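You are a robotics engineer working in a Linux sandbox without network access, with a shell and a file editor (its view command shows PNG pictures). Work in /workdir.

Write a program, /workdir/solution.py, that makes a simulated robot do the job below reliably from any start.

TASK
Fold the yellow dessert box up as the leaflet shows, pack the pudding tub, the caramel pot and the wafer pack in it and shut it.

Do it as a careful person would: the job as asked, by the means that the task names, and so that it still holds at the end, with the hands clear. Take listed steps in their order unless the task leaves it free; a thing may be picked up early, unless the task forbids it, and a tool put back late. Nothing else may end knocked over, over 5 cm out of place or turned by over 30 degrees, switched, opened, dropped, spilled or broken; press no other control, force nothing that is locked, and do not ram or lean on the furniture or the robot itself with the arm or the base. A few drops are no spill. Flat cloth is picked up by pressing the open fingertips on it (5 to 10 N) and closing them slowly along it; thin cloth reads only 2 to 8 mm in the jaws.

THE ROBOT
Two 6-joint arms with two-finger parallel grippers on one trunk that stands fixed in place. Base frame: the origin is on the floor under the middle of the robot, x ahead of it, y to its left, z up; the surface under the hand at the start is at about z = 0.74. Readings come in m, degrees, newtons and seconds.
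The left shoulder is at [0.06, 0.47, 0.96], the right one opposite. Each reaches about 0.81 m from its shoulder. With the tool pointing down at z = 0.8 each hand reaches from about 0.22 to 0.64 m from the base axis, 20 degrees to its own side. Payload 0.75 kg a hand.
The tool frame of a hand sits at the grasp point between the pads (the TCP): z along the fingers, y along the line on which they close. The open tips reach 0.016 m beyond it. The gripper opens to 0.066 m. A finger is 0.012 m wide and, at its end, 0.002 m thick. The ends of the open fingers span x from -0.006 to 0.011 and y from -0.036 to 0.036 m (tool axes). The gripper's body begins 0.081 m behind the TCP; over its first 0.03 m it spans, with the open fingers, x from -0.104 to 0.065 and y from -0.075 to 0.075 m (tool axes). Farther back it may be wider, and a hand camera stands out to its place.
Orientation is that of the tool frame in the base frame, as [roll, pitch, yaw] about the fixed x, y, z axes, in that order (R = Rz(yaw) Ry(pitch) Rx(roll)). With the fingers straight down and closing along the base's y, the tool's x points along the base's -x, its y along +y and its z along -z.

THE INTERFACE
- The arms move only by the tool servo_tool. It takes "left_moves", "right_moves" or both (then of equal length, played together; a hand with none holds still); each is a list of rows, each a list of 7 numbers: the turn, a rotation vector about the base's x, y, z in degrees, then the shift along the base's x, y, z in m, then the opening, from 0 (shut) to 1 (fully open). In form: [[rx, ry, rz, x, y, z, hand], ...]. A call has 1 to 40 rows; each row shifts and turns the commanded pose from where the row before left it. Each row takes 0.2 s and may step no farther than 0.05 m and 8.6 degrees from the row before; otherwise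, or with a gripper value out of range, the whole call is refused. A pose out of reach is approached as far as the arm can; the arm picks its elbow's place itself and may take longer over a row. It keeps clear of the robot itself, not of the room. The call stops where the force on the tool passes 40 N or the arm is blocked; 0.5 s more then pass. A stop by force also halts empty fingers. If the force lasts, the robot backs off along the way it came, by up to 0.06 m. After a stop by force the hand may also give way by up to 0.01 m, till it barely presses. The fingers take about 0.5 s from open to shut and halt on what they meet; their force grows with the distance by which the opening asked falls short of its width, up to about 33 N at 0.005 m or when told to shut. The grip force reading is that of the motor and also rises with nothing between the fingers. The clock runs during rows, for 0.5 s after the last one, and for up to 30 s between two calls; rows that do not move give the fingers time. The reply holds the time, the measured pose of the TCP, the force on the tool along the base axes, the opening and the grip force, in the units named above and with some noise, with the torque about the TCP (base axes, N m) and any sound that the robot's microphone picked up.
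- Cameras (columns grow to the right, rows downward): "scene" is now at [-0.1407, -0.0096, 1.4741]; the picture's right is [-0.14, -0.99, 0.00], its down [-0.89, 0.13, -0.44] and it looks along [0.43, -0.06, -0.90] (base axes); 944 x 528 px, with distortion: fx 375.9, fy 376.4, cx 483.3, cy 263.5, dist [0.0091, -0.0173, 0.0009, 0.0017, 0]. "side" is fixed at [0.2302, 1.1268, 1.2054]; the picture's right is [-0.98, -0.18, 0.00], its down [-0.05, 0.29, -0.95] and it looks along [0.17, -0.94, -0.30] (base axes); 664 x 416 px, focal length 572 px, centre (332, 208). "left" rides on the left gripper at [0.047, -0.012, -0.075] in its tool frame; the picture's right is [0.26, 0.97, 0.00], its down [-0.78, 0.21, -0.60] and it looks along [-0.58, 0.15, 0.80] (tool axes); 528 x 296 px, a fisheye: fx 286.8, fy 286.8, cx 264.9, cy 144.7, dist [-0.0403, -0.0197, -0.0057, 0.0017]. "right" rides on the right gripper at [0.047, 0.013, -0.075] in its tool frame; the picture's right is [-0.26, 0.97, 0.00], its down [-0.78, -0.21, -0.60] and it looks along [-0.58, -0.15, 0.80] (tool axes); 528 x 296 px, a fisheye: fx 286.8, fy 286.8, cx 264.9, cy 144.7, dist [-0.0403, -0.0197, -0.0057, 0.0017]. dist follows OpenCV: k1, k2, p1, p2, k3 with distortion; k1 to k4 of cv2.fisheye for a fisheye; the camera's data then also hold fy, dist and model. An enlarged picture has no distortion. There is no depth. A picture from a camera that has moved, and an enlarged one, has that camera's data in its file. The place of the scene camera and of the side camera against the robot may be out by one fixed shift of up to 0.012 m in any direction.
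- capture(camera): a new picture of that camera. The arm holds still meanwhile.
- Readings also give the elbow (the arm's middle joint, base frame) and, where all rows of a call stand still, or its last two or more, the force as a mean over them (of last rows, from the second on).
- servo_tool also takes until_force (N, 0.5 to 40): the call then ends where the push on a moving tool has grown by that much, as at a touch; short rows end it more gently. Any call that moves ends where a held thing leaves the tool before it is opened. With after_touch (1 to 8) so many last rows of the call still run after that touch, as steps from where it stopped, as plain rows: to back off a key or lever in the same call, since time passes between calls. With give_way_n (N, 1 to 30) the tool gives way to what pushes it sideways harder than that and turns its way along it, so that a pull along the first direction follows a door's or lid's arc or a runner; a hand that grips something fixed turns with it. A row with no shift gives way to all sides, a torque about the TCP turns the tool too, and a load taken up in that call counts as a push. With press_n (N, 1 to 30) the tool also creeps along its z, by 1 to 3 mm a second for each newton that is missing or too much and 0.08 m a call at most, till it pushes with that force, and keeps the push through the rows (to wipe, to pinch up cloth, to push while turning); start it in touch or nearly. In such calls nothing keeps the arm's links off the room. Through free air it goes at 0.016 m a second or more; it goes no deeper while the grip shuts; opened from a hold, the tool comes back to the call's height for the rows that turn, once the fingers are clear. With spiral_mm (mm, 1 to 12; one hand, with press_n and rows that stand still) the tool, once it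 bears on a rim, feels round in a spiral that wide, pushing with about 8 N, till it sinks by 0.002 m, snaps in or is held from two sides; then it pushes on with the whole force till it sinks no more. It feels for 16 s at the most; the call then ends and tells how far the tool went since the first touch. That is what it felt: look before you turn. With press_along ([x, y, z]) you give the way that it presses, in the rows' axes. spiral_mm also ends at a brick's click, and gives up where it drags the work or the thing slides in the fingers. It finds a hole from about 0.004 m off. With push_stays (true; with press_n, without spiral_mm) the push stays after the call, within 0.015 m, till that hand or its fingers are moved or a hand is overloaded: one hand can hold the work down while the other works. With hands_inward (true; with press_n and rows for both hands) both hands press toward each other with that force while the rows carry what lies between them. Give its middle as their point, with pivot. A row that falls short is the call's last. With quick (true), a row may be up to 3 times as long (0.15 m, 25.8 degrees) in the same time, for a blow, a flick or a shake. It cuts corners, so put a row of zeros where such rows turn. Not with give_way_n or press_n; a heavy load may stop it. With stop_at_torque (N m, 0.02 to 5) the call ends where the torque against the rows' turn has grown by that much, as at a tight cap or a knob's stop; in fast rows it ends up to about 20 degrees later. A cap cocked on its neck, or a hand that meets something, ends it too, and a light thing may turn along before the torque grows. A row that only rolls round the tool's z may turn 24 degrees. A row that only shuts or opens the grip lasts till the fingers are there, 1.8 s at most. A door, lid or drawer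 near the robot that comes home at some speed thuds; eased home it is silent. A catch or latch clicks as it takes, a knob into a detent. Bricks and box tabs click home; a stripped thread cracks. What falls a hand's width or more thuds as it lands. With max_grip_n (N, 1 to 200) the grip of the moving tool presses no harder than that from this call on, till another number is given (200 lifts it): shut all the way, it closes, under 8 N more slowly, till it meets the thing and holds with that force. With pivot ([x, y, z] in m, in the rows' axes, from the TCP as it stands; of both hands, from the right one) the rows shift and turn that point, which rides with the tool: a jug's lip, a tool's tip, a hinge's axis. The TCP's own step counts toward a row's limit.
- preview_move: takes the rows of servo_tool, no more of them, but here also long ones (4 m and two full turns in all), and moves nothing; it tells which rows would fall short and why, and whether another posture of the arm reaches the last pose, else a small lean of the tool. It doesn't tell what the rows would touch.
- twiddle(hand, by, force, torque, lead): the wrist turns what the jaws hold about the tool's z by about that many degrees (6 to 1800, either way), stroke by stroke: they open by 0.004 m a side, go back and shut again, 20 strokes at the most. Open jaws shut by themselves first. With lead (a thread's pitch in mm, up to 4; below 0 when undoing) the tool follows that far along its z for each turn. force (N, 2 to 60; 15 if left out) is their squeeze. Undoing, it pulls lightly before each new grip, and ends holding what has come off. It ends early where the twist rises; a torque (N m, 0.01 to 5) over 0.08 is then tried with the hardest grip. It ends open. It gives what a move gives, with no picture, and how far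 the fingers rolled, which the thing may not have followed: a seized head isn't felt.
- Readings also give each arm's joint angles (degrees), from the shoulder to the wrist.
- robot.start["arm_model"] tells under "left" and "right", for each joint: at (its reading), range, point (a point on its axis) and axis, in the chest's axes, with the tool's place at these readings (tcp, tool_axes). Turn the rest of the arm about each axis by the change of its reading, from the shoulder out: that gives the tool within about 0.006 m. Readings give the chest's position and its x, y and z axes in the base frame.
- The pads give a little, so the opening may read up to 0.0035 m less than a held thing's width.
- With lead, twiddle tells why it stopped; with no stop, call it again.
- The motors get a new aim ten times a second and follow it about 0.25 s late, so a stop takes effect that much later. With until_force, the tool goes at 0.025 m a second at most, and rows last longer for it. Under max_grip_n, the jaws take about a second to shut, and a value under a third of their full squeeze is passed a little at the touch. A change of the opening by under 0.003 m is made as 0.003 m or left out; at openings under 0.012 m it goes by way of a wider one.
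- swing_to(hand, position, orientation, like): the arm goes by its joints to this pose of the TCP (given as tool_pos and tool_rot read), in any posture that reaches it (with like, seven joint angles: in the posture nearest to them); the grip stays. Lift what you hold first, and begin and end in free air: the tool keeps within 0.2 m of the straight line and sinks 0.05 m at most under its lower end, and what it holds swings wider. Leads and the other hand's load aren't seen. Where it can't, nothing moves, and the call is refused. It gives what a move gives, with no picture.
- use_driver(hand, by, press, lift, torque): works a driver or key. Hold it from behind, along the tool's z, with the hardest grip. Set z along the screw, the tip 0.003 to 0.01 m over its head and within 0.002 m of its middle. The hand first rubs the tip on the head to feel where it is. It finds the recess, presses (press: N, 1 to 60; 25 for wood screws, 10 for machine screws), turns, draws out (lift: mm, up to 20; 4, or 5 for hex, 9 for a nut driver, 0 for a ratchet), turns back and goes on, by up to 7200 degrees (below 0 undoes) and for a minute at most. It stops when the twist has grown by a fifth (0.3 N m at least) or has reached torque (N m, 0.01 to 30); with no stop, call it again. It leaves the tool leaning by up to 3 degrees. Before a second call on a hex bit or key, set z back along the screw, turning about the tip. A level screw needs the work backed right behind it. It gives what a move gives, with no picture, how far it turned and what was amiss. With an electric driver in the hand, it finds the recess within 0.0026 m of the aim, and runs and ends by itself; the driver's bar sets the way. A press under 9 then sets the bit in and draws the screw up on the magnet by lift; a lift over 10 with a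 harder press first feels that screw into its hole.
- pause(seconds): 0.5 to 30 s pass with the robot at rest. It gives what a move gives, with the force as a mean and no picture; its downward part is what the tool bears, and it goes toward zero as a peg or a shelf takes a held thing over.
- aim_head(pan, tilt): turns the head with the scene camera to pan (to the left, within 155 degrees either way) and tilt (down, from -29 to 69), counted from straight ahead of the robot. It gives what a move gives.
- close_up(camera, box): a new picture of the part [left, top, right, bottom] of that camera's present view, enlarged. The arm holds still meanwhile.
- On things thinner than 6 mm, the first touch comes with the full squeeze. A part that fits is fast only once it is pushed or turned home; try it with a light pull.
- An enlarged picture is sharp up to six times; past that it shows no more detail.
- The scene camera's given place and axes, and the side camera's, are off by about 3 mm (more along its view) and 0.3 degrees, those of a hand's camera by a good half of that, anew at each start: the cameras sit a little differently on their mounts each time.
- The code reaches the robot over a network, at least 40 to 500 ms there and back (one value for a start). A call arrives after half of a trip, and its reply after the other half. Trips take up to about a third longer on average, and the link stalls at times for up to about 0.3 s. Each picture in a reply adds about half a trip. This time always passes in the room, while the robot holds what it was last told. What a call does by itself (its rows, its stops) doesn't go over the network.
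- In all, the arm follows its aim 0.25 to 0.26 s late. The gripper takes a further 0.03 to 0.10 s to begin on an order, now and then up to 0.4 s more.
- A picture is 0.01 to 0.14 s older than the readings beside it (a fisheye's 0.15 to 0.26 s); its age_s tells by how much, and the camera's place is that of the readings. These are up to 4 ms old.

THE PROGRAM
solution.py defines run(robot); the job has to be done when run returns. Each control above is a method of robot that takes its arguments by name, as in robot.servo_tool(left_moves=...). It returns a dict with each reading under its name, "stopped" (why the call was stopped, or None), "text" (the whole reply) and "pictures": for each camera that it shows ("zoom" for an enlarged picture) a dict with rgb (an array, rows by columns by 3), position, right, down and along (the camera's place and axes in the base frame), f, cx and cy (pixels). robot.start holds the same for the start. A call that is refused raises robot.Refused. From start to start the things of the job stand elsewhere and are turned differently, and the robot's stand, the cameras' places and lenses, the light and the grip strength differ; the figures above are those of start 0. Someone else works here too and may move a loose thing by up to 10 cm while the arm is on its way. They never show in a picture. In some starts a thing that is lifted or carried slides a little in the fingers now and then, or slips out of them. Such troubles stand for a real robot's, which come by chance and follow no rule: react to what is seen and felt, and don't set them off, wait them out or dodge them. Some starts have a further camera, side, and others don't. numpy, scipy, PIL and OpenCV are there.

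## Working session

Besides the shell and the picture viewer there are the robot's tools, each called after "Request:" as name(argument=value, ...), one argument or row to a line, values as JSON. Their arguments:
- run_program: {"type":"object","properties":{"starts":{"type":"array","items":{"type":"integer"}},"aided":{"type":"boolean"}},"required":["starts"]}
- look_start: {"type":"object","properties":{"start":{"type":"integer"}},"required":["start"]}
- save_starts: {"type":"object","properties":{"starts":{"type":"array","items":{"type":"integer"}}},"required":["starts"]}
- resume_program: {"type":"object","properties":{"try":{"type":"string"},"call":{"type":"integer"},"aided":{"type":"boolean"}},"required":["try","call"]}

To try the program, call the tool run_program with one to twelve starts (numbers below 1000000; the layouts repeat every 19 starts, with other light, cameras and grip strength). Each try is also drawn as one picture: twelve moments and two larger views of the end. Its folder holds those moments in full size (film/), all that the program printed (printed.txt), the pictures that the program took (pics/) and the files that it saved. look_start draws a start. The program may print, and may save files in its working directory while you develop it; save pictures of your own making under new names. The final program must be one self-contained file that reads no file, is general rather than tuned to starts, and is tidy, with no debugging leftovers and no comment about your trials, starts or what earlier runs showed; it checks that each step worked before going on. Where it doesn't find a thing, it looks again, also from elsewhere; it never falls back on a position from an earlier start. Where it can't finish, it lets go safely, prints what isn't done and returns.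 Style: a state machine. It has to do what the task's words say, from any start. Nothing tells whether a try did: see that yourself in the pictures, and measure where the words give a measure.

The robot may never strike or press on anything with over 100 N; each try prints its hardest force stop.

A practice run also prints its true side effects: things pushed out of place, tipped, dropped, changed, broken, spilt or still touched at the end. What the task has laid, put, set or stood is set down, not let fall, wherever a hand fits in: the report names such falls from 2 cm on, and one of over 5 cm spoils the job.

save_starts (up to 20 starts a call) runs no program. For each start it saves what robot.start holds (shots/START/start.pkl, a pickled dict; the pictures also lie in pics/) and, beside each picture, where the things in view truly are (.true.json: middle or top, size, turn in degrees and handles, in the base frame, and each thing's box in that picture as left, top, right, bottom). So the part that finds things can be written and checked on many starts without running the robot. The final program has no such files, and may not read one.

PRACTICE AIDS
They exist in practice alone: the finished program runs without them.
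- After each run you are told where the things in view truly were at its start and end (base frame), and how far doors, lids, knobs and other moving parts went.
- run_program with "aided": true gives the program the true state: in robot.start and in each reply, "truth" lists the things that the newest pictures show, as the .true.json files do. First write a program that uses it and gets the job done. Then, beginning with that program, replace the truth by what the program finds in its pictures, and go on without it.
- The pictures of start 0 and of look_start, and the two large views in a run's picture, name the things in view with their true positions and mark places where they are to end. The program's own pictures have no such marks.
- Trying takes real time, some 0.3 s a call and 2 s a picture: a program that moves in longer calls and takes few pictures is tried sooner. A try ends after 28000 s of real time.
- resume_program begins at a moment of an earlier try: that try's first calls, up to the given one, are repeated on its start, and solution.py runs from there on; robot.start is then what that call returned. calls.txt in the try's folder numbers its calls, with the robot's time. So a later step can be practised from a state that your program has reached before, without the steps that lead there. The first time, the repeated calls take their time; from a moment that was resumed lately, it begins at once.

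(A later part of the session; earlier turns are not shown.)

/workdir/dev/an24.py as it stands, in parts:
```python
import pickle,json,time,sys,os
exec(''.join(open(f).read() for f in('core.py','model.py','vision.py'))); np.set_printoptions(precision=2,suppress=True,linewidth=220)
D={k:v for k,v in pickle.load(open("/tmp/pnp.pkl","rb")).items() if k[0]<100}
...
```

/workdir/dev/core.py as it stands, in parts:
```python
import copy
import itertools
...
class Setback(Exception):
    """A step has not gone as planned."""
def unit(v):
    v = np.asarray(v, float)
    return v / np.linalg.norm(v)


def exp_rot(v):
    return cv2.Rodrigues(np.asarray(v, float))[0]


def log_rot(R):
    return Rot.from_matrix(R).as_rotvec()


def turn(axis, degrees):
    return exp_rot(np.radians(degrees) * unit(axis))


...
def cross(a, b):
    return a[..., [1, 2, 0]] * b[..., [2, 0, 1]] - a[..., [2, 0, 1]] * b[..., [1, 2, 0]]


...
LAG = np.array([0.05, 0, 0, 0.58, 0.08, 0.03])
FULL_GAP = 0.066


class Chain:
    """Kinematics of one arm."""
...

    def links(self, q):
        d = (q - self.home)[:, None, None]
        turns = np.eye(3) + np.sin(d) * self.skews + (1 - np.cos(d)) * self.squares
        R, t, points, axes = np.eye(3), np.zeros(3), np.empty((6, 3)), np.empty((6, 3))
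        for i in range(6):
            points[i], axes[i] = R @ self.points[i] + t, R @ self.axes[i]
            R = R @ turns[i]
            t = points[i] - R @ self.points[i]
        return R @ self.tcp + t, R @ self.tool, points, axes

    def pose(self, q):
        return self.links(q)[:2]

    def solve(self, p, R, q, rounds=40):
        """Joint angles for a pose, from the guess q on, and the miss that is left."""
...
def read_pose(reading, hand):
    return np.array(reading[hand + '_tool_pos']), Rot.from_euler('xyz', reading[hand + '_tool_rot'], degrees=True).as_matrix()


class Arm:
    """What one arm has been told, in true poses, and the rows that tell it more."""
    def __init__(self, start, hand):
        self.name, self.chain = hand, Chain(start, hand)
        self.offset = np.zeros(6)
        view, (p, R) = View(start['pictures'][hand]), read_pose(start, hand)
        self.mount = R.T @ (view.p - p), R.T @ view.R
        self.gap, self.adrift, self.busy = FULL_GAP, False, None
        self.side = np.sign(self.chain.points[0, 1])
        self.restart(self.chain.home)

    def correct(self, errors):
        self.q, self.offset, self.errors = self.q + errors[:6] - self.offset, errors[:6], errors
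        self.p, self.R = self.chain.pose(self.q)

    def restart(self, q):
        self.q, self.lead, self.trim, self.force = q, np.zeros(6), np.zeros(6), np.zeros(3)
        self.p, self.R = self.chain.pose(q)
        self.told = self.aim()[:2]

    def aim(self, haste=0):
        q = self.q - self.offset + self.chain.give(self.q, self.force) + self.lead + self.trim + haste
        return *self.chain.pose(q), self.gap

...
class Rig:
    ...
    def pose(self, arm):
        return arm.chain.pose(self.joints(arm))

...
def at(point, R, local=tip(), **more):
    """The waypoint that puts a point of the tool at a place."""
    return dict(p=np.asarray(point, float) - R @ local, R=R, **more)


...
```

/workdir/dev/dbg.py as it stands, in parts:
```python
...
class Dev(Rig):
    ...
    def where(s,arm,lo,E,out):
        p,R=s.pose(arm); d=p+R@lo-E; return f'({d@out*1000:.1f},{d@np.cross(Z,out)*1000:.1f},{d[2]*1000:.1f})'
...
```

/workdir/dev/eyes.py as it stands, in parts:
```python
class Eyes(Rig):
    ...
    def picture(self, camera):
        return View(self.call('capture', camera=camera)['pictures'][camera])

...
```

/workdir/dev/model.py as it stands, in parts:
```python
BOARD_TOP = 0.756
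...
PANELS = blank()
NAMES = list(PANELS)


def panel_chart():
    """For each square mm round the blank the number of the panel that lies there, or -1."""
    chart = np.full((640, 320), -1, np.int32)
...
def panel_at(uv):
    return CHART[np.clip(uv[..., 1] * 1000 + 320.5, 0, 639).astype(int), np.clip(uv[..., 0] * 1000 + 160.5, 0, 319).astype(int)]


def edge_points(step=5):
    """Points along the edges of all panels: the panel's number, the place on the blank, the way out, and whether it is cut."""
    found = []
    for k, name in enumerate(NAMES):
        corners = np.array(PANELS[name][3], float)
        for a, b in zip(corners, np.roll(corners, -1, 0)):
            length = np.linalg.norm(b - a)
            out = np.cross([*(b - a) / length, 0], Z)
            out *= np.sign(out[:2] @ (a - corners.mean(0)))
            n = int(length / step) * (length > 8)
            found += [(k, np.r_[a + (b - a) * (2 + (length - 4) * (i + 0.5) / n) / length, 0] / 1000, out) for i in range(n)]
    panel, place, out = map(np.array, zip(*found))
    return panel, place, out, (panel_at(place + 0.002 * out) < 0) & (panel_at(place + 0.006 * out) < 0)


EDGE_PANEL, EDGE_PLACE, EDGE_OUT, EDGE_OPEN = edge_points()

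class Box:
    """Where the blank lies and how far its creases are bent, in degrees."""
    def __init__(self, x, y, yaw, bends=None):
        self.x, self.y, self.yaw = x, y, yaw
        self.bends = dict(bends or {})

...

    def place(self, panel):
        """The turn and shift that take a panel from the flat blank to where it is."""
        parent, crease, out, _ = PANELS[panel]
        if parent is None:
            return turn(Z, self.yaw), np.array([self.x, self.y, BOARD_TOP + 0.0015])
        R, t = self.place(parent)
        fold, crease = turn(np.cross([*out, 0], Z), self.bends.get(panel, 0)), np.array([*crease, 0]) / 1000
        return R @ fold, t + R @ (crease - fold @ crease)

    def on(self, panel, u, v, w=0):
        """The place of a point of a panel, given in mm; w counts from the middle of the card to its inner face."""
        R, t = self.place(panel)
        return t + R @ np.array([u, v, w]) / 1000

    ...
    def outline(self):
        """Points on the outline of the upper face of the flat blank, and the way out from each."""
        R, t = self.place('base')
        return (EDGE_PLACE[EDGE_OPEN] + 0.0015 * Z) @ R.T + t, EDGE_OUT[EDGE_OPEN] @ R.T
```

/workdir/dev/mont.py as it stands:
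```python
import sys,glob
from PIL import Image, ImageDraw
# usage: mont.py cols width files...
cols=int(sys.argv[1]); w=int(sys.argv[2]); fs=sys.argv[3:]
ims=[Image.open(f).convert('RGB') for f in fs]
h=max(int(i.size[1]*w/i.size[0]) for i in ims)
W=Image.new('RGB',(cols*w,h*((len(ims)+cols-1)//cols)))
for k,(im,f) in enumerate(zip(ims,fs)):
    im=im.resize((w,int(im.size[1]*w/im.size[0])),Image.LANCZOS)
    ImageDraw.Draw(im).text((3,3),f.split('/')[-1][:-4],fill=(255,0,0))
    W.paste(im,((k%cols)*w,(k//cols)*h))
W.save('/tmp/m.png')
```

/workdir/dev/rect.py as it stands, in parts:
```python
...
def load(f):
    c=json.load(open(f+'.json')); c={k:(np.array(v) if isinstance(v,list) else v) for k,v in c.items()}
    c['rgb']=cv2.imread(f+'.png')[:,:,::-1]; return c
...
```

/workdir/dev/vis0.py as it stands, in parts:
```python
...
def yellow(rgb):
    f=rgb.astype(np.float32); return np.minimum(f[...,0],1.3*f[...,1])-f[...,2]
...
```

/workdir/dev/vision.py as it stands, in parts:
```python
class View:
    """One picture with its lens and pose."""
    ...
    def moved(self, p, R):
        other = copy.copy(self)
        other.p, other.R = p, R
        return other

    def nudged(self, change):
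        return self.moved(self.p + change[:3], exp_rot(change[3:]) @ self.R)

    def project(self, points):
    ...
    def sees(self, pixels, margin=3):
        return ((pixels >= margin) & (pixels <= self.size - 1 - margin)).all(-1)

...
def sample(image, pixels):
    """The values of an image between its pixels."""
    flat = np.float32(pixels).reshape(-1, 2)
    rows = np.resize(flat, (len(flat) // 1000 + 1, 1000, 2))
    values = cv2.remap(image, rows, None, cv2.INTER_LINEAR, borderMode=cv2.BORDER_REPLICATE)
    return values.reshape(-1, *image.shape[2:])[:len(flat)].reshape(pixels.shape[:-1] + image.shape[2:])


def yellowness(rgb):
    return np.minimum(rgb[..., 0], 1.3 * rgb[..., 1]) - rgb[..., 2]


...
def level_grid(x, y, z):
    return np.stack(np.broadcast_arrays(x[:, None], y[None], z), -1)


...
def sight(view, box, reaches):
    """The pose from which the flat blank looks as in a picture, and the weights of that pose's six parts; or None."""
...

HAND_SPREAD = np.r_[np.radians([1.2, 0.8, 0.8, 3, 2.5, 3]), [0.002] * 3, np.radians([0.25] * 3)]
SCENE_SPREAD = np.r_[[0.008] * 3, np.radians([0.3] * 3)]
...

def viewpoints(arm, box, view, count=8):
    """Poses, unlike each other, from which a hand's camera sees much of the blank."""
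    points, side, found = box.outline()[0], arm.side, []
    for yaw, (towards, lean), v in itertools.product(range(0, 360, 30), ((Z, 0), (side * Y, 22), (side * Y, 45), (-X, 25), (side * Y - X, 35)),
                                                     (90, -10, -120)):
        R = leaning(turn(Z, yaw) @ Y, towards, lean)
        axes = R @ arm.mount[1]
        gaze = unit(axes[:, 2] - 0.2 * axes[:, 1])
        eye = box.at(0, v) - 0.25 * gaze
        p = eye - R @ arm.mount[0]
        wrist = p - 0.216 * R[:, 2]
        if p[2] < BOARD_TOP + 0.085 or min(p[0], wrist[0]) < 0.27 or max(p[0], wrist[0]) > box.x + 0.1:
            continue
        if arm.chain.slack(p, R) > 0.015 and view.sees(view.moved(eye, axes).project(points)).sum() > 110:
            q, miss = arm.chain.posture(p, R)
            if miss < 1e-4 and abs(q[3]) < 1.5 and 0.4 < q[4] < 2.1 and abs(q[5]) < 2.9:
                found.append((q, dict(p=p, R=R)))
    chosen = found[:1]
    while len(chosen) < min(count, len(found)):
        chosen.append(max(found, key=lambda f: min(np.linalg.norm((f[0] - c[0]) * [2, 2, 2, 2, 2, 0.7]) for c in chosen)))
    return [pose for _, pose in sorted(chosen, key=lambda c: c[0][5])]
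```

```bash
cd /workdir/dev; python - <<'E'
s=open('core.py').read()
s=s.replace('''    def links(self, q):''','''    def mounted(self, shift, tilt):
        """The same arm with its foot a little shifted and tilted."""
        other, R, foot = copy.copy(self), exp_rot([*tilt, 0]), self.points[0]
        other.points, other.tcp = ((p - foot) @ R.T + foot + shift for p in (self.points, self.tcp))
        other.axes, other.tool = self.axes @ R.T, R @ self.tool
        other.skews, other.squares = R @ self.skews @ R.T, R @ self.squares @ R.T
        return other

    def links(self, q):''')
s=s.replace('''        self.name, self.chain = hand, Chain(start, hand)
        self.offset = np.zeros(6)
        view, (p, R) = View(start['pictures'][hand]), read_pose(start, hand)
        self.mount = R.T @ (view.p - p), R.T @ view.R
        self.gap, self.adrift, self.busy = FULL_GAP, False, None
        self.side = np.sign(self.chain.points[0, 1])
        self.restart(self.chain.home)

    def correct(self, errors):
        self.q, self.offset, self.errors = self.q + errors[:6] - self.offset, errors[:6], errors
        self.p, self.R = self.chain.pose(self.q)
''','''        self.name = hand
        self.chain = self.nominal = Chain(start, hand)
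        self.side = np.sign(self.chain.points[0, 1])
        self.mount = CAMERA_MOUNT * [1, -self.side, 1], read_pose(start, hand)[1].T @ View(start['pictures'][hand]).R
        self.offset, self.errors = np.zeros(6), np.zeros(17)
        self.gap, self.adrift, self.busy = FULL_GAP, False, None
        self.restart(self.chain.home)

    def correct(self, errors):
        """Take on the errors of the six joints, of the foot's place and tilt, and of the camera's place and turn."""
        self.q, self.offset, self.errors = self.q + errors[:6] - self.offset, errors[:6], errors
        self.chain = self.nominal.mounted(errors[6:9], errors[9:11])
        self.p, self.R = self.chain.pose(self.q)

    def camera(self, read_joints, errors):
        p, R = self.nominal.mounted(errors[6:9], errors[9:11]).pose(read_joints + errors[:6])
        return p + R @ (self.mount[0] + errors[11:14]), R @ exp_rot(errors[14:]) @ self.mount[1]
''')
s=s.replace("return *self.chain.pose(q), self.gap","return *self.nominal.pose(q), self.gap")
s=s.replace("FULL_GAP = 0.066\n","FULL_GAP = 0.066\nCAMERA_MOUNT = np.array([0.047, 0.0124, -0.0755])\n")
open('core.py','w').write(s)

s=open('vision.py').read()
a=s.index('HAND_SPREAD ='); b=s.index('def viewpoints')
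s=s[:a]+'''class Calibration:
    """The errors of the scene camera and of both arms, as far as pictures of the flat blank have shown them."""

    HAND = np.r_[np.radians([1.2, 0.8, 0.8, 3, 2.5, 3]), 0.007, 0.007, 0.003, 0.007, 0.007, [0.0015] * 3, [0.0035] * 3]
    SPREAD = np.r_[0.03, 0.03, 0.1, [0.008] * 3, [0.005] * 3, HAND, HAND]
    PARTS = {'blank': np.arange(3), 'scene': np.arange(3, 9), 'left': np.arange(9, 26), 'right': np.arange(26, 43)}

    def __init__(self):
        self.mean, self.covariance = np.zeros(43), np.eye(43)

    def errors(self, part, x=None):
        return ((self.mean if x is None else x) * self.SPREAD)[self.PARTS[part]]

    def refine(self, box, shots):
        """Take in pictures, each with the arm that took it or None, and tell where the blank lies."""
        origin = box.at(0, 0)

        def posed(arm, view, x):
            """The picture with its pose against the blank as first guessed."""
            view = view.moved(*arm.camera(view.joints, self.errors(arm.name, x))) if arm else view.nudged(self.errors('scene', x))
            shift = self.errors('blank', x)
            back = exp_rot(-shift[2] * Z)
            return view.moved(origin + back @ (view.p - origin - shift * [1, 1, 0]), back @ view.R)

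        def misfit(arm, view, seen, weights, x):
            view = posed(arm, view, x)
            return weights @ np.r_[view.p - seen.p, log_rot(view.R @ seen.R.T)]

        x, known, steps = self.mean, np.linalg.inv(self.covariance), 0.01 * np.eye(43)
        for reaches in (40, 28, 18, 10, 5, 3, 3), (12, 6, 4, 3, 3):
            sights = [(arm, view, *found) for arm, view in shots if (found := sight(posed(arm, view, x), box, reaches))]
            for softness in 300, 30, 10, 5, 5:
                H, g, agreeing = known, known @ (x - self.mean), []
                for one in sights:
                    camera = one[0].name if one[0] else 'scene'
                    e, J = misfit(*one, x), np.zeros((6, 43))
                    for i in *self.PARTS['blank'], *self.PARTS[camera]:
                        J[:, i] = (misfit(*one, x + steps[i]) - e) / 0.01
                    weight = 1 / (1 + e @ e / softness ** 2)
                    H, g = H + weight * J.T @ J, g + weight * J.T @ e
                    agreeing += [camera] * int(e @ e < 8 ** 2)
                x = x - np.linalg.solve(H, g)
        if 'scene' not in agreeing or min(agreeing.count('left'), agreeing.count('right')) < 4:
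            raise Setback('the pictures of the blank do not agree')
        self.mean[3:], self.covariance[3:, 3:] = x[3:], np.linalg.inv(H)[3:, 3:]
        self.log = [round(float(np.linalg.norm(misfit(*one, x))), 1) for one in sights]  # DEV
        shift = self.errors('blank', x)
        return Box(box.x + shift[0], box.y + shift[1], box.yaw + np.degrees(shift[2]))


'''+s[b:]
s+='''

def edge_field(view, blur):
    """The strength and the doubled direction of the picture's edges; strong and faint ones count nearly alike."""
    image = cv2.GaussianBlur(np.log(view.rgb + 20), (0, 0), 1.1)
    gx, gy = (cv2.Sobel(image, cv2.CV_32F, *d, scale=1 / 8) for d in ((1, 0), (0, 1)))
    xx, xy, yy = (gx * gx).sum(2), (gx * gy).sum(2), (gy * gy).sum(2)
    strength = np.sqrt(xx + yy) + 1e-6
    field = np.dstack([xx - yy, 2 * xy]) / (strength * (strength + 0.012))[..., None]
    return cv2.GaussianBlur(field, (0, 0), blur)


def climb(score, x, steps):
    """Go on to the best of the neighbouring points for as long as one is better; score takes many points at once."""
    moves = np.array(list(itertools.product((0, -1, 1), repeat=len(x)))) * steps
    for _ in range(12):
        scores = score(x + moves)
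        x = x + moves[scores.argmax()]
        if not scores.argmax():
            break
    return scores.max(), x


def ring(radius):
    a = np.arange(24) * np.pi / 12
    return radius * np.c_[np.cos(a), np.sin(a)]


def oblong(length, width, parts):
    corners = np.array([[1, 1], [-1, 1], [-1, -1], [1, -1]]) * [length / 2, width / 2]
    return np.vstack([np.linspace(a, b, round(parts * np.linalg.norm(b - a) / length), endpoint=False)
                      for a, b in zip(corners, np.roll(corners, -1, 0))])


class Solid:
    """A convex thing with a flat top, and points along its edges with the two faces that meet there."""

    def __init__(self, outline, taper, height, coloured):
        self.outline, self.taper, self.height, self.coloured = outline, taper, height, coloured
        self.radius, self.width = np.linalg.norm(outline, axis=1).max(), np.ptp(outline[:, 1])
        self.round = self.width > 1.99 * self.radius
        up = np.tile(Z, (len(outline), 1))
        top, bottom = np.c_[outline, up[:, 2] * height / 2], np.c_[outline * taper, -up[:, 2] * height / 2]
        along = np.roll(top, -1, 0) - top
        side = np.cross(along, top - bottom)
        edges = [(top + along / 2, along, up, side), (bottom + taper * along / 2, along, -up, side)]
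        edges += [(bottom + t * (top - bottom), top - bottom, side, np.roll(side, 1, 0)) for t in (0.2, 0.5, 0.8)]
        self.places, self.along, *self.faces = map(np.vstack, zip(*edges))
        self.on_rim = np.arange(len(self.places)) < 2 * len(outline)

    def stance(self, lying):
        """How it is turned when it stands or lies, and how high its middle is then."""
        tip = np.arctan2(self.radius * (1 - self.taper), self.height)
        return (turn(Y, 90 - np.degrees(tip)), self.radius * (1 + self.taper) / 2 * np.cos(tip)) if lying else (np.eye(3), self.height / 2)

    def match(self, view, field, centres, turns):
        """How well the picture's edges bear out each of these poses, from 0 to 1."""
        eye = np.einsum('ni,nij->nj', view.p - centres, turns)
        a, b = (eye @ face.T > (face * self.places).sum(1) for face in self.faces)
        n, k = np.nonzero((a != b) | (a & self.on_rim))
        points, along = (np.einsum('nij,nj->ni', turns[n], v[k]) for v in (self.places, self.along))
        pixels = view.project(points + centres[n])
        dx, dy = (view.project(points + centres[n] + 0.05 * along) - pixels).T
        across = (sample(field, pixels) * np.c_[dy * dy - dx * dx, -2 * dx * dy]).sum(1) / (dx * dx + dy * dy + 1e-12)
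        return np.bincount(n, across * view.sees(pixels), len(centres)) / np.bincount(n, None, len(centres))


def is_teal(rgb):
    return np.minimum(rgb[..., 1], rgb[..., 2]) > 1.3 * rgb[..., 0] + 6


def is_brown(rgb):
    return (rgb[..., 0] > 1.5 * rgb[..., 1] + 4) & (rgb[..., 0] > 1.8 * rgb[..., 2])


def is_pale(rgb):
    return rgb.min(-1) > np.maximum(0.62 * rgb.max(-1), 65)


BOARD = Solid(oblong(0.33, 0.8, 12), 1, 0.016, is_pale)
GOODS = {'wafer pack': Solid(oblong(0.07, 0.04, 7), 1, 0.032, is_teal),
         'caramel pot': Solid(ring(0.02), 0.78, 0.033, is_brown),
         'pudding tub': Solid(ring(0.027), 0.78, 0.033, is_pale)}
Place = collections.namedtuple('Place', 'foot yaw lying score')


def find_solid(view, solid, xs, ys, yaws, floor, lying=False):
    """The place, among those of a grid and near them, where a thing fits a picture best; floor gives the height under a point."""
    stance, lift = solid.stance(lying)
    cell, yaw_step = xs[1] - xs[0], yaws[1] - yaws[0] if len(yaws) > 1 else 0

    def feet(poses):
        return np.c_[poses[:, :2], floor(poses[:, :2])]

    def score(field):
        return lambda poses: solid.match(view, field, feet(poses) + lift * Z, Rot.from_rotvec(poses[:, 2:] * Z, degrees=True).as_matrix() @ stance)

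    grid = level_grid(xs, ys, 0).reshape(-1, 3)
    centres = feet(grid) + lift * Z
    pixels, scale = view.project(centres), view.f[0] / np.linalg.norm(centres.mean(0) - view.p)
    coloured = cv2.GaussianBlur(np.float32(solid.coloured(view.rgb)), (0, 0), 0.007 * scale)
    grid = grid[view.sees(pixels) & ((sample(coloured, pixels) > 0.5) | (solid is BOARD))]
    if not len(grid):
        return Place(None, 0, lying, 0)
    coarse, middling, fine = (score(edge_field(view, blur)) for blur in (0.5 * cell * scale, 0.25 * cell * scale, 0.7))
    poses = np.vstack([grid + yaw * Z for yaw in yaws])
    scores, found = np.concatenate([coarse(part) for part in np.array_split(poses, len(poses) // 3000 + 1)]), []
    for _ in range(6):
        x = poses[scores.argmax()]
        scores[np.abs(poses - x)[:, :2].max(1) < 1.5 * cell] = -1
        for stage, part in (middling, 0.5), (fine, 0.25), (fine, 0.1):
            best, x = climb(stage, x, part * np.array([cell, cell, yaw_step]))
        found.append(Place(feet(x[None])[0], x[2], lying, best))
    return max(found, key=lambda place: place.score)
'''
open('vision.py','w').write(s)
s=open('core.py').read().replace('import copy','import collections\nimport copy'); open('core.py','w').write(s)
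E
cat > an20.py <<'E'
import pickle,json,time,sys
exec(''.join(open(f).read() for f in('core.py','model.py','vision.py'))); np.set_printoptions(precision=1,suppress=True,linewidth=200)
def un(d):
    v=View.__new__(View); v.__dict__.update(d); v.rgb=v.rgb.astype(np.float32); return v
for s in(0,5,6,13,15):
    st,bx,L=pickle.load(open(f'/workdir/runs/052_start{s}/cal.pkl','rb')); arms={h:Arm(st,h) for h in('left','right')}
    TT={t['name']:t for c in('scene','side','left') for t in json.load(open(f'/workdir/shots/{s}/pics/000_{c}.true.json'))['things']}; T=TT['yellow dessert box']
    C=Calibration(); t=time.time(); b=C.refine(Box(**bx),[(None,un(L['scene']))]+[(a,un(v)) for h,a in arms.items() for v in L[h]])
    print(s,'box err',np.array([b.x*1000-T['centre'][0]*1000,b.y*1000-T['centre'][1]*1000,b.yaw]),'t',round(time.time()-t,1),C.log)
    tr=lambda P:turn(Z,-b.yaw+(TT['white prep board']['yaw']+90))@(P-b.at(0,0))+[*T['centre'][:2],BOARD_TOP]
    w=un(L['wide']).nudged(C.errors('scene')); t=time.time()
    f=find_solid(w,BOARD,b.x+np.arange(-.1,.101,.008),b.y+np.arange(-.12,.121,.008),np.arange(-6,7,2),lambda p:np.full(len(p),.74)); print('  board',(f.foot-b.at(0,0))*1000,round(f.yaw-b.yaw,1),round(f.score,2),round(time.time()-t,1))
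    v=un(L['things']).nudged(C.errors('scene')); floor=lambda p:np.where((np.abs((p-f.foot[:2])@turn(Z,f.yaw)[:2,:2])<[.165,.4]).all(1),.756,.74)
    for k,sol in GOODS.items():
      for lying in (False,True)[:1+sol.round]:
        t=time.time(); c=.006 if lying else .004; g=find_solid(v,sol,np.arange(b.x-.2,b.x+.2,c),np.arange(b.y+.14,b.y+.52,c),np.arange(0,360,30) if lying else [0] if sol.round else np.arange(0,180,15),floor,lying)
        print('  ',k,lying,(tr(g.foot)-TT[k]['centre'])*1000,round(g.yaw),TT[k]['yaw']%180,round(g.score,2),round(time.time()-t,1))
E
python an20.py
```

```text
0 box err [-1.2 -2.3 -0.7] t 1.8 [0.1, 0.8, 1.7, 1.6, 2.2, 1.9, 1.5, 1.7, 1.4, 2.7, 2.6, 2.2, 2.9, 2.6, 1.1, 4.0, 3.2]
  board [  2.  -2. -16.] -0.3 0.83 0.5
   wafer pack False [ -1.2   1.6 -16. ] 105 106.0 0.88 0.2
   caramel pot False [ -2.7  -0.6 -16. ] 0 4.0 0.84 0.2
   caramel pot True [ -2.3  -0.7 -16. ] 34 4.0 0.6 0.2
   pudding tub False [ -1.7  -0.5 -16. ] 0 125.0 0.73 0.3
   pudding tub True [ -4.8 -59.1 -16. ] 90 125.0 0.52 0.9
5 box err [ 4.1 -2.5  0.5] t 1.9 [0.2, 3.1, 1.2, 4.2, 1.4, 2.7, 2.6, 2.8, 1.9, 2.8, 2.0, 2.1, 0.8, 1.9, 2.6, 3.5, 2.1]
  board [ -0.8  -0.8 -16. ] -0.0 0.84 0.5
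   wafer pack False [  1.9   1.8 -16. ] 84 83.0 0.91 0.2
   caramel pot False [  2.4   0.5 -16. ] 0 91.0 0.8 0.1
   caramel pot True [ 28.1   1.2 -16. ] 183 91.0 0.52 0.1
   pudding tub False [ -0.2   0.9 -25. ] 0 1.0 0.46 0.3
   pudding tub True [  7.1   1.4 -25. ] 90 1.0 0.71 0.7
6 box err [-2.9 -0.8  0. ] t 1.8 [0.2, 2.6, 3.7, 2.2, 0.8, 2.0, 3.2, 3.2, 1.6, 3.3, 3.4, 2.9, 1.0, 2.2, 1.7, 3.1, 2.6]
  board [  0.8  -1.2 -16. ] -0.2 0.81 0.8
   wafer pack False [  1.2   0.  -16. ] 36 37.0 0.89 0.2
   caramel pot False [  0.2  -0.5 -16. ] 0 57.0 0.88 0.2
   caramel pot True [  0.2  -0.7 -16. ] 22 57.0 0.72 0.2
   pudding tub False [  0.5  -1.  -16. ] 0 50.0 0.73 0.3
   pudding tub True [-16.3 145.7 -16. ] 300 50.0 0.49 0.8
13 box err [ 1.5 -4.1 -0.3] t 1.7 [0.1, 1.0, 2.6, 3.0, 1.5, 1.4, 3.3, 2.5, 2.1, 2.6, 3.9, 1.9, 1.0, 1.9, 1.7]
  board [ -0.8  -1.2 -16. ] 0.0 0.79 0.6
   wafer pack False [ -0.1   0.6 -16. ] 130 130.0 0.9 0.3
   caramel pot False [ -0.7   0.7 -16. ] 0 86.0 0.86 0.2
   caramel pot True [ -0.5   0.8 -16. ] 4 86.0 0.69 0.2
   pudding tub False [ -0.3  -0.3 -16. ] 0 2.0 0.79 0.3
   pudding tub True [142.7 -13.4 -16. ] 90 2.0 0.56 0.7
15 box err [-2.7  1.1  0.4] t 2.0 [0.1, 1.5, 3.1, 1.6, 1.6, 2.7, 1.7, 1.9, 1.6, 4.5, 3.3, 2.1, 4.0, 1.5, 2.9, 3.4, 1.4]
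  board [  0.8  -1.2 -16. ] -0.4 0.83 0.6
   wafer pack False [  3.    0.1 -16. ] 2 1.0 0.89 0.3
   caramel pot False [  1.2   0.4 -16. ] 0 46.0 0.83 0.2
   caramel pot True [  1.1   0.7 -16. ] 20 46.0 0.59 0.2
   pudding tub False [  2.4  -0.6 -16. ] 0 92.0 0.72 0.3
   pudding tub True [-20.3 -46.4 -16. ] 94 92.0 0.62 0.8
```

```bash
cd /workdir/dev; cat > an26.py <<'E'
src=open('an20.py').read().split("    for k,sol in GOODS")[0].replace("print(s,","(s,").replace("print('  board'","('  board'")
exec(src+'''
    for k,sol in GOODS.items():
        lying=s==5 and k[0]=='p'; c=.004; R=[]
        for tp in((.7,.75,.8,.85,.9) if sol.round else (1,)):
          for dr in (0,-.001):
            so=Solid(sol.outline*(1+dr/sol.radius),tp,sol.height,sol.coloured); o=TT[k]['centre']
            g=find_solid(v,so,o[0]+np.arange(-.02,.02,c),o[1]+np.arange(-.02,.02,c),np.arange(0,360,30) if lying else [0] if sol.round else np.arange(0,180,15),floor,lying); R.append((round(g.score,2),tp,dr,g,so))
        _,tp,dr,g,so=max(R,key=lambda r:r[0]); print(s,k,_,tp,dr,(tr(g.foot)-TT[k]['centre'])*1000,TT[k]['tilt'],TT[k]['size'])
        St,l=so.stance(lying); P=v.project(so.places@(turn(Z,g.yaw)@St).T+g.foot+l*Z); c=P.mean(0).astype(int); im=cv2.resize(np.uint8(v.rgb[max(c[1]-65,0):c[1]+65,c[0]-65:c[0]+65]),None,fx=3,fy=3,interpolation=cv2.INTER_CUBIC)
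        for p in P[so.on_rim]: cv2.circle(im,tuple(np.int32((p-c+65.5)*3)),1,(255,0,0),-1)
        if k[0]=='p': cv2.imwrite(f'/tmp/t{s}.png',im[...,::-1])
''')
E
python an26.py; python mont.py 3 390 /tmp/t5.png /tmp/t6.png /tmp/t13.png
```

```text
0 wafer pack 0.88 1 0 [ -1.5   1.6 -16. ] 0 [0.07, 0.04, 0.032]
0 caramel pot 0.86 0.85 -0.001 [ -2.2   0.2 -16. ] 0 [0.04, 0.04, 0.033]
0 pudding tub 0.78 0.85 0 [ -2.4   0.4 -16. ] 0 [0.054, 0.054, 0.033]
5 wafer pack 0.91 1 0 [  1.9   1.9 -16. ] 0 [0.07, 0.04, 0.032]
5 caramel pot 0.81 0.75 0 [  1.9   0.8 -16. ] 0 [0.04, 0.04, 0.033]
5 pudding tub 0.76 0.7 -0.001 [  9.2   3.5 -25. ] 82 [0.054, 0.054, 0.033]
6 wafer pack 0.9 1 -0.001 [  1.1   0.2 -16. ] 0 [0.07, 0.04, 0.032]
6 caramel pot 0.89 0.75 0 [ -0.3  -0.7 -16. ] 0 [0.04, 0.04, 0.033]
6 pudding tub 0.77 0.85 0 [  0.5  -0.8 -16. ] 0 [0.054, 0.054, 0.033]
13 wafer pack 0.91 1 -0.001 [ -0.2   1.1 -16. ] 0 [0.07, 0.04, 0.032]
13 caramel pot 0.86 0.75 0 [ -1.    0.5 -16. ] 0 [0.04, 0.04, 0.033]
13 pudding tub 0.79 0.8 0 [ -0.9   0.3 -16. ] 0 [0.054, 0.054, 0.033]
15 wafer pack 0.9 1 -0.001 [  2.5  -0.2 -16. ] 0 [0.07, 0.04, 0.032]
15 caramel pot 0.84 0.75 0 [  0.9   0.3 -16. ] 0 [0.04, 0.04, 0.033]
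15 pudding tub 0.79 0.85 0 [  1.9  -0.5 -16. ] 0 [0.054, 0.054, 0.033]
```

View /tmp/m.png

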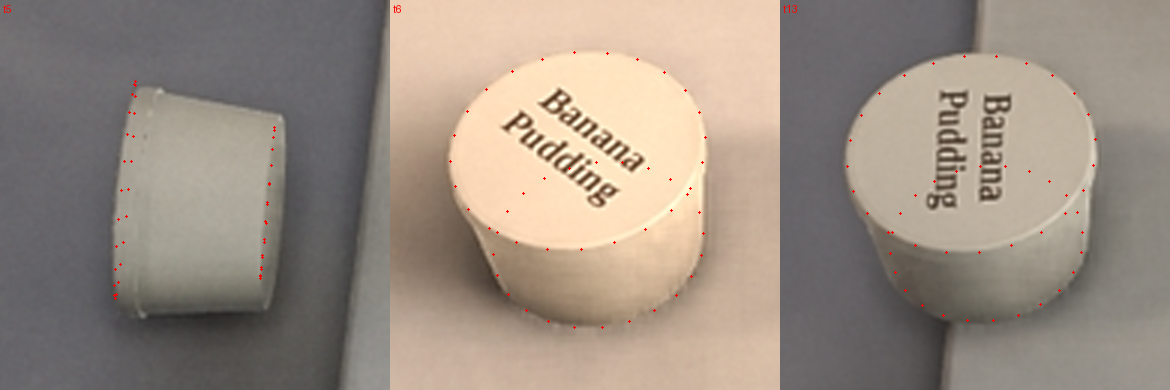

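```bash
cd /workdir/dev; sed -i 's/for t in (0.2, 0.5, 0.8)\]/for t in np.linspace(0.1, 0.9, 6)]/; s/ring(0.02), 0.78/ring(0.02), 0.77/; s/ring(0.027), 0.78/ring(0.027), 0.82/' vision.py; python an20.py | grep -E 'tub|board'
```

```text
  board [  2.  -2. -16.] -0.3 0.79 0.5
   pudding tub False [ -2.7   0.5 -16. ] 0 125.0 0.77 0.3
   pudding tub True [  1.1   0.7 -16. ] 230 125.0 0.5 0.9
  board [ -1.2  -0.8 -16. ] -0.0 0.81 0.5
   pudding tub False [  0.9   1.3 -25. ] 0 1.0 0.45 0.3
   pudding tub True [  4.3   0.8 -25. ] 90 1.0 0.71 0.8
  board [  0.8  -0.8 -16. ] -0.3 0.78 0.5
   pudding tub False [  0.1  -0.6 -16. ] 0 50.0 0.78 0.3
   pudding tub True [-16.3 148.1 -16. ] 308 50.0 0.44 0.9
  board [ -1.6  -1.2 -16. ] 0.0 0.78 0.6
   pudding tub False [ -1.    0.3 -16. ] 0 2.0 0.78 0.4
   pudding tub True [  1.    0.7 -16. ] 243 2.0 0.48 0.9
  board [  0.8  -1.2 -16. ] -0.4 0.8 0.5
   pudding tub False [  1.6  -0.6 -16. ] 0 92.0 0.78 0.3
   pudding tub True [  1.   -2.1 -16. ] 182 92.0 0.57 0.9
```

```bash
cd /workdir/dev; cat > mkset.py <<'E'
import pickle,json,glob,os,re
exec(''.join(open(f).read() for f in('core.py','model.py','vision.py')))
from PIL import Image
S=[]
for d in sorted(glob.glob('/workdir/runs/0[2-5]*_start3')):
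    if not os.path.exists(d+'/snap.pkl') or int(d.split('/')[-1][:3])<33: continue
    B={}
    with open(d+'/snap.pkl','rb') as f:
        while True:
            try: m,dd,*_=pickle.load(f); B[m]=dd
            except EOFError: break
    for p in sorted(glob.glob(d+'/pics/*_zoom.json')):
        j=json.load(open(p)); n=int(os.path.basename(p)[:3])
        if j['position'][2]<1.4: continue
        S.append((p,n,min(B),max(B)))
import collections
for k,g in itertools.groupby(S,lambda s:s[0].split('/')[3]): g=list(g); print(k,[x[1] for x in g],g[0][2:])
E
python mkset.py | cut -c1-170
```

```text
033_start3 [138, 140, 144, 146, 148, 150, 152, 155] (105, 119)
035_start3 [144, 147, 149, 152, 154, 156, 158] (66, 123)
036_start3 [93, 96, 101, 103, 122, 124, 129, 131, 146, 150, 152, 154, 156, 159, 161] (66, 126)
037_start3 [157, 160, 162, 164, 166, 168] (123, 132)
038_start3 [158, 160, 162, 164, 166] (123, 130)
039_start3 [158, 160, 162, 164, 166, 169, 171] (123, 134)
040_start3 [172, 193, 195, 197, 201, 204, 206, 208, 212, 214, 216, 219, 222, 224, 227, 229, 231, 235, 237, 239] (135, 195)
041_start3 [202, 203, 207, 209, 211, 215, 217, 219, 222, 225, 227] (161, 184)
042_start3 [203, 205, 208, 211, 214, 216, 219, 221, 224, 227, 229, 231, 235, 237, 239, 242, 245, 247] (161, 200)
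043_start3 [209, 212, 215, 217, 220, 222, 224, 228, 230, 232, 236, 238, 240, 243, 246, 248] (166, 200)
044_start3 [210, 213, 215, 217, 220, 222, 224, 227, 230] (166, 184)
045_start3 [210, 213, 215, 217, 221] (166, 176)
046_start3 [218, 222, 224, 226, 228, 232, 234, 236, 239, 242, 244, 246, 249, 252, 254] (173, 204)
047_start3 [219, 222, 224, 226, 228, 231, 234] (173, 186)
048_start3 [235, 241, 245, 247, 250, 253, 256, 258, 263] (187, 212)
049_start3 [272, 283, 285, 287, 300, 302, 304, 316, 318, 320, 322] (213, 265)
050_start3 [320, 327, 331, 333, 335, 337, 339, 342, 344, 346, 348, 350, 352, 356] (213, 298)
051_start3 [321, 335, 339, 341, 343, 348, 350, 354, 359, 362, 366, 370, 374, 376, 378, 380, 385, 388, 390, 393] (264, 332)
```

```bash
cd /workdir/dev; python mont.py 3 560 ../runs/036_start3/pics/{103,131,146}_zoom.png ../runs/039_start3/pics/171_zoom.png ../runs/048_start3/pics/{235,263}_zoom.png ../runs/051_start3/pics/{321,350,393}_zoom.png
```

```text
(no output)
```

View /tmp/m.png

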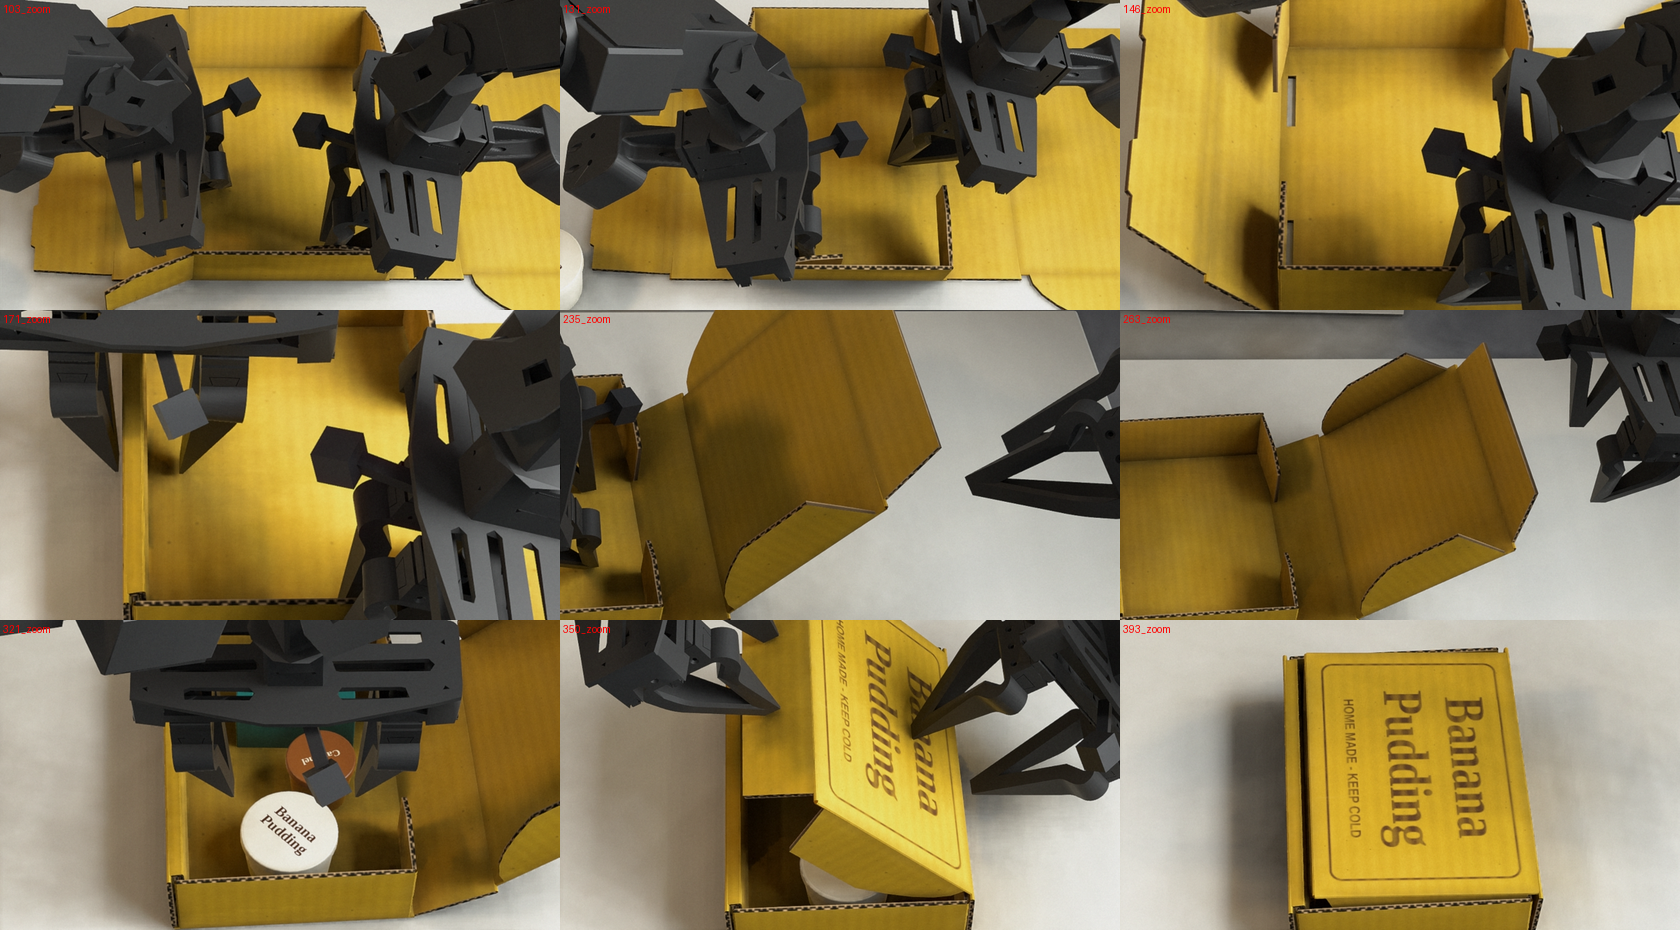

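```bash
cd /workdir/dev; cp act.py act_v2.py; python - <<'E'
s=open('model.py').read()
a=s.index('    def place(self, panel):'); b=s.index('    def on(self')
s=s[:a]+'''    def places(self, panels=NAMES):
        """The turns and shifts that take panels from the flat blank to where they are."""
        found = {'base': (turn(Z, self.yaw), np.array([self.x, self.y, BOARD_TOP + 0.0015]))}

        def place(panel):
            if panel not in found:
                (R, t), (crease, axis) = place(PANELS[panel][0]), HINGES[panel]
                turned = R @ exp_rot(axis * self.bends[panel])
                found[panel] = turned, t + (R - turned) @ crease
            return found[panel]

        return [place(panel) for panel in panels]

    def place(self, panel):
        return self.places([panel])[0]

    def corners(self):
        return np.vstack([outline @ R.T + t for outline, (R, t) in zip(OUTLINES, self.places())])

    def measure(self, point):
        """A place in mm along the box and over the board."""
        return 1000 * (point - self.at(0, 0)) @ turn(Z, self.yaw)

'''+s[b:]
s=s.replace("NAMES = list(PANELS)\n","""NAMES = list(PANELS)
OUTLINES = [np.array([(u, v, 0) for u, v in PANELS[name][3]]) / 1000 for name in NAMES]
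HINGES = {name: (np.array([*crease, 0]) / 1000, np.radians(np.cross([*out, 0], Z)))
          for name, (parent, crease, out, _) in PANELS.items() if parent}
""")
s=s.replace("self.bends = dict(bends or {})","self.bends = {**dict.fromkeys(HINGES, 0), **(bends or {})}")
s=s.replace("""    return panel, place, out, (panel_at(place + 0.002 * out) < 0) & (panel_at(place + 0.006 * out) < 0)


EDGE_PANEL, EDGE_PLACE, EDGE_OUT, EDGE_OPEN = edge_points()""","""    beyond = panel_at(place + 0.002 * out)
    parent = np.array([NAMES.index(PANELS[name][0] or name) for name in NAMES])
    cut = (beyond < 0) | ((parent[beyond] != panel) & (parent[panel] != beyond))
    return panel[cut], place[cut], out[cut], ((beyond < 0) & (panel_at(place + 0.006 * out) < 0))[cut]


EDGE_PANEL, EDGE_PLACE, EDGE_OUT, EDGE_OPEN = edge_points()""")
s=s.replace('"""Points along the edges of all panels: the panel\'s number, the place on the blank, the way out, and whether it is cut."""','"""Points along the cut edges: the panel\'s number, the place on the blank, the way out, and whether no card lies beyond."""')
open('model.py','w').write(s)

s=open('vision.py').read()
s+='''

class Likeness:
    """How well a shape of the box explains the yellow faces and the dark cut edges in a picture."""

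    def __init__(self, view):
        self.view, self.scale = view, view.f[0] / np.linalg.norm(view.p - [0.42, -0.1, BOARD_TOP]) / 1000
        rgb = cv2.GaussianBlur(view.rgb, (0, 0), 0.6)
        card = np.clip((yellowness(rgb) / (rgb[..., 0] + 12) - 0.38) / 0.2, -1, 1)
        self.card = cv2.resize(card * np.clip((rgb[..., 0] - 35) / 40, 0, 1), None, fx=0.5, fy=0.5, interpolation=cv2.INTER_AREA)
        around = cv2.morphologyEx(rgb[..., 0], cv2.MORPH_CLOSE, np.ones((int(2.5 * self.scale) * 2 + 1,) * 2))
        dark = np.maximum((around - rgb[..., 0]) / (around + 40) - 0.06, 0)
        self.dark = {blur: cv2.GaussianBlur(dark, (0, 0), blur * self.scale) * blur for blur in (1.2, 2.5)}

    def cover(self, places):
        mask = np.zeros(self.card.shape, np.uint8)
        faces = [outline @ R.T + t + 0.0015 * R[:, 2] * np.sign((self.view.p - t) @ R[:, 2]) for outline, (R, t) in zip(OUTLINES, places)]
        pixels = np.int32((self.view.project(np.vstack(faces)) - 0.5) * 8 + 0.5)
        for corners in np.split(pixels, np.cumsum([len(face) for face in faces])[:-1]):
            cv2.fillPoly(mask, [corners], 1, shift=4)
        return mask

    def score(self, box, blur):
        """The area in square mm that speaks for this shape."""
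        places = box.places()
        R, t = map(np.array, zip(*places))
        points = np.einsum('nij,nj->ni', R[EDGE_PANEL], EDGE_PLACE) + t[EDGE_PANEL]
        facing = np.einsum('nij,nj->ni', R[EDGE_PANEL], EDGE_OUT) @ unit(self.view.p - box.at(0, -60))
        points, facing = points[facing > 0.1], facing[facing > 0.1]
        local, eye = (points - t[:, None]) @ R, (self.view.p - t[:, None]) @ R
        share = local[..., 2:] / (local[..., 2:] - eye[..., 2:] + 1e-9)
        behind = (local[..., 2] * np.sign(eye[..., 2]) < -0.001) & (panel_at(local + share * (eye - local)) == np.arange(len(R))[:, None])
        dark = sample(self.dark[blur], self.view.project(points))
        return (self.card * self.cover(places)).sum() * 4 / self.scale ** 2 + 60 * (dark * np.minimum(facing, 0.5) * 2) @ ~behind.any(0)

    def misfit(self, box):
        """The share of the yellow near the box that lies outside this shape, and of the shape that is not yellow."""
        cover = self.cover(box.places())
        near = cv2.dilate(cover, np.ones((int(15 * self.scale),) * 2))
        return np.array([((self.card > 0.5) & (near > cover)).sum(), ((self.card < -0.5) & (cover > 0)).sum()]) / max(cover.sum(), 1)


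def fit_box(view, box, creases):
    """The place of the box, and the bends of these creases, that best explain a picture; and the misfit."""
    likeness, guess = Likeness(view), np.array([1000 * box.x, 1000 * box.y, 2 * box.yaw, *(box.bends[c] / 1.5 for c in creases)])
    single = np.eye(len(guess))
    moves = list(single) + [(single[3 + creases.index(PANELS[c][0])] - k * single[3 + i]) for i, c in enumerate(creases)
                            if PANELS[c][0] in creases and c in ('rim', 'inner', 'lid', 'flap') for k in (1, 2)]

    def shape(x):
        return Box(x[0] / 1000, x[1] / 1000, x[2] / 2, {**box.bends, **dict(zip(creases, 1.5 * x[3:]))})

    def value(x, blur):
        return likeness.score(shape(x), blur) - np.abs(x - guess).sum() - 100 * np.maximum(-x[3:], 0).sum()

    x = guess
    for step, blur in (8, 2.5), (3, 2.5), (0, 2.5), (3, 2.5), (1.5, 1.2), (0.7, 1.2), (0.35, 1.2):
        best = value(x, blur)
        for i in range(3, len(x)) if not step else ():
            best, x = max([(best, x)] + [(value(y, blur), y) for y in x + (np.arange(0, 90, 3.0) - x[i])[:, None] * single[i]], key=lambda f: f[0])
        for _ in range(8 if step else 0):
            before = best
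            for move in moves:
                for sign in 1, -1:
                    while (tried := value(x + sign * step * move, blur)) > best:
                        best, x = tried, x + sign * step * move
            if best < before + 2:
                break
    return shape(x), likeness.misfit(shape(x))
'''
open('vision.py','w').write(s)
E
cat > an27.py <<'E'
import pickle,json,time,sys
exec(''.join(open(f).read() for f in('core.py','model.py','vision.py'))); np.set_printoptions(precision=2,suppress=True,linewidth=200)
from PIL import Image
def load(p): return View(dict(json.load(open(p+'.json')),rgb=np.array(Image.open(p+'.png').convert('RGB'))))
st,log=pickle.load(open('/workdir/runs/016_start3/cal.pkl','rb')); z=View(dict(log)['zoom']['pictures']['zoom']); f,_=sight(z,Box(.445,-.038,.7),(40,28,18,10,5,3,3)); err=np.r_[f.p-z.p,log_rot(f.R@z.R.T)]
S=lambda a,b,c,d,e,f:{('side',-1):a,('side',1):b,('front ear',-1):c,('front ear',1):d,('back ear',-1):e,('back ear',1):f}
T={**S(90,90,90,90,80,80),'front':90,'rim':90,'inner':90}; W={('wing',-1):80,('wing',1):80}
ims=[]
for p,bx,free in(('036_start3/pics/146',Box(.405,-.04,0,{**S(80,80,80,80,80,80),'front':30}),[*S(*[0]*6),'front']),('048_start3/pics/235',Box(.405,-.04,0,{**T,'back':30,'lid':10,('wing',-1):70}),['back','lid','flap',*W]),
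   ('048_start3/pics/263',Box(.405,-.04,0,{**T,**W,'back':30,'lid':20,'flap':70}),['back','lid','flap',*W]),('051_start3/pics/343',Box(.39,-.005,0,{**T,**W,'back':90,'lid':40,'flap':70}),['back','lid','flap']),('051_start3/pics/393',Box(.39,-.005,0,{**T,**W,'back':90,'lid':90,'flap':90}),['back','lid','flap']),('051_start3/pics/321',Box(.39,-.005,0,{**T,**W,'back':30,'lid':20,'flap':70}),['back','lid',('back ear',-1),('back ear',1)])):
    v=load(f'/workdir/runs/{p}_zoom').nudged(err); t=time.time(); b,m=fit_box(v,bx,free); print(p,round(b.x,4),round(b.y,4),round(b.yaw,1),[round(b.bends[k]) for k in free],m,round(time.time()-t,1))
    im=np.uint8(v.rgb).copy()
    for o,(R,t) in zip(OUTLINES,b.places()): cv2.polylines(im,[np.int32(v.project(o@R.T+t)*16)],True,(0,0,255),1,cv2.LINE_AA,4)
    cv2.imwrite(f'/tmp/f{len(ims)}.png',im[...,::-1]); ims.append(0)
E
python an27.py; python mont.py 3 600 /tmp/f[0-5].png; grep -h -E '^\[' ../runs/048_start3/printed.txt | cut -c1-110 | sed -n '1p;$p';  grep -h -E '^\[' ../runs/051_start3/printed.txt | cut -c1-100 | sed -n '4,5p;$p'
```

```text
036_start3/pics/146 0.3997 -0.0586 -1.0 [89, 72, 79, 65, 101, 95, 35] [0.  0.1] 0.5
048_start3/pics/235 0.4105 -0.0249 5.2 [23, 25, 1, 92, 1] [0.01 0.01] 0.5
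048_start3/pics/263 0.4009 -0.0333 2.9 [34, 4, 39, 89, 94] [0.01 0.  ] 0.5
051_start3/pics/343 0.3885 -0.0032 1.4 [91, 49, 8] [0.01 0.02] 0.3
051_start3/pics/393 0.3856 -0.0043 3.6 [87, 90, 71] [0. 0.] 0.3
051_start3/pics/321 0.3915 -0.005 2.5 [32, 4, 86, 95] [0.   0.17] 0.3
[191] turn  box 0.403 -0.031 y5 t0 B=34 L=20 | e[-1 -2 -3] r[0 0 0] F[-1  0 -4] g50.5/0
[212] flap  box 0.401 -0.033 y5 t0 B=24 F=89 I=95 BEf=83 Wf=93 L=14 Fl=39 BEn=89 Wn=92 Sn=89 T=84
[283] free  box 0.389 -0.002 y3 t0 B=90 L=46 Fl=60 | e[ 2  0 -1] r[0 0 0] F[-6 -5  6] g66.0/0
[288] tuck  box 0.386 0.003 y3 t0 B=90 L=41 Fl=60 | e[-3  0  0] r[0 0 0] F[-4 -3  0] g65.8/0
[332] home  box 0.386 -0.004 y4 t0 B=87 F=89 I=95 BEf=89 L=89 Fl=90 BEn=89 Wn=91 Sn=90 T=84
```

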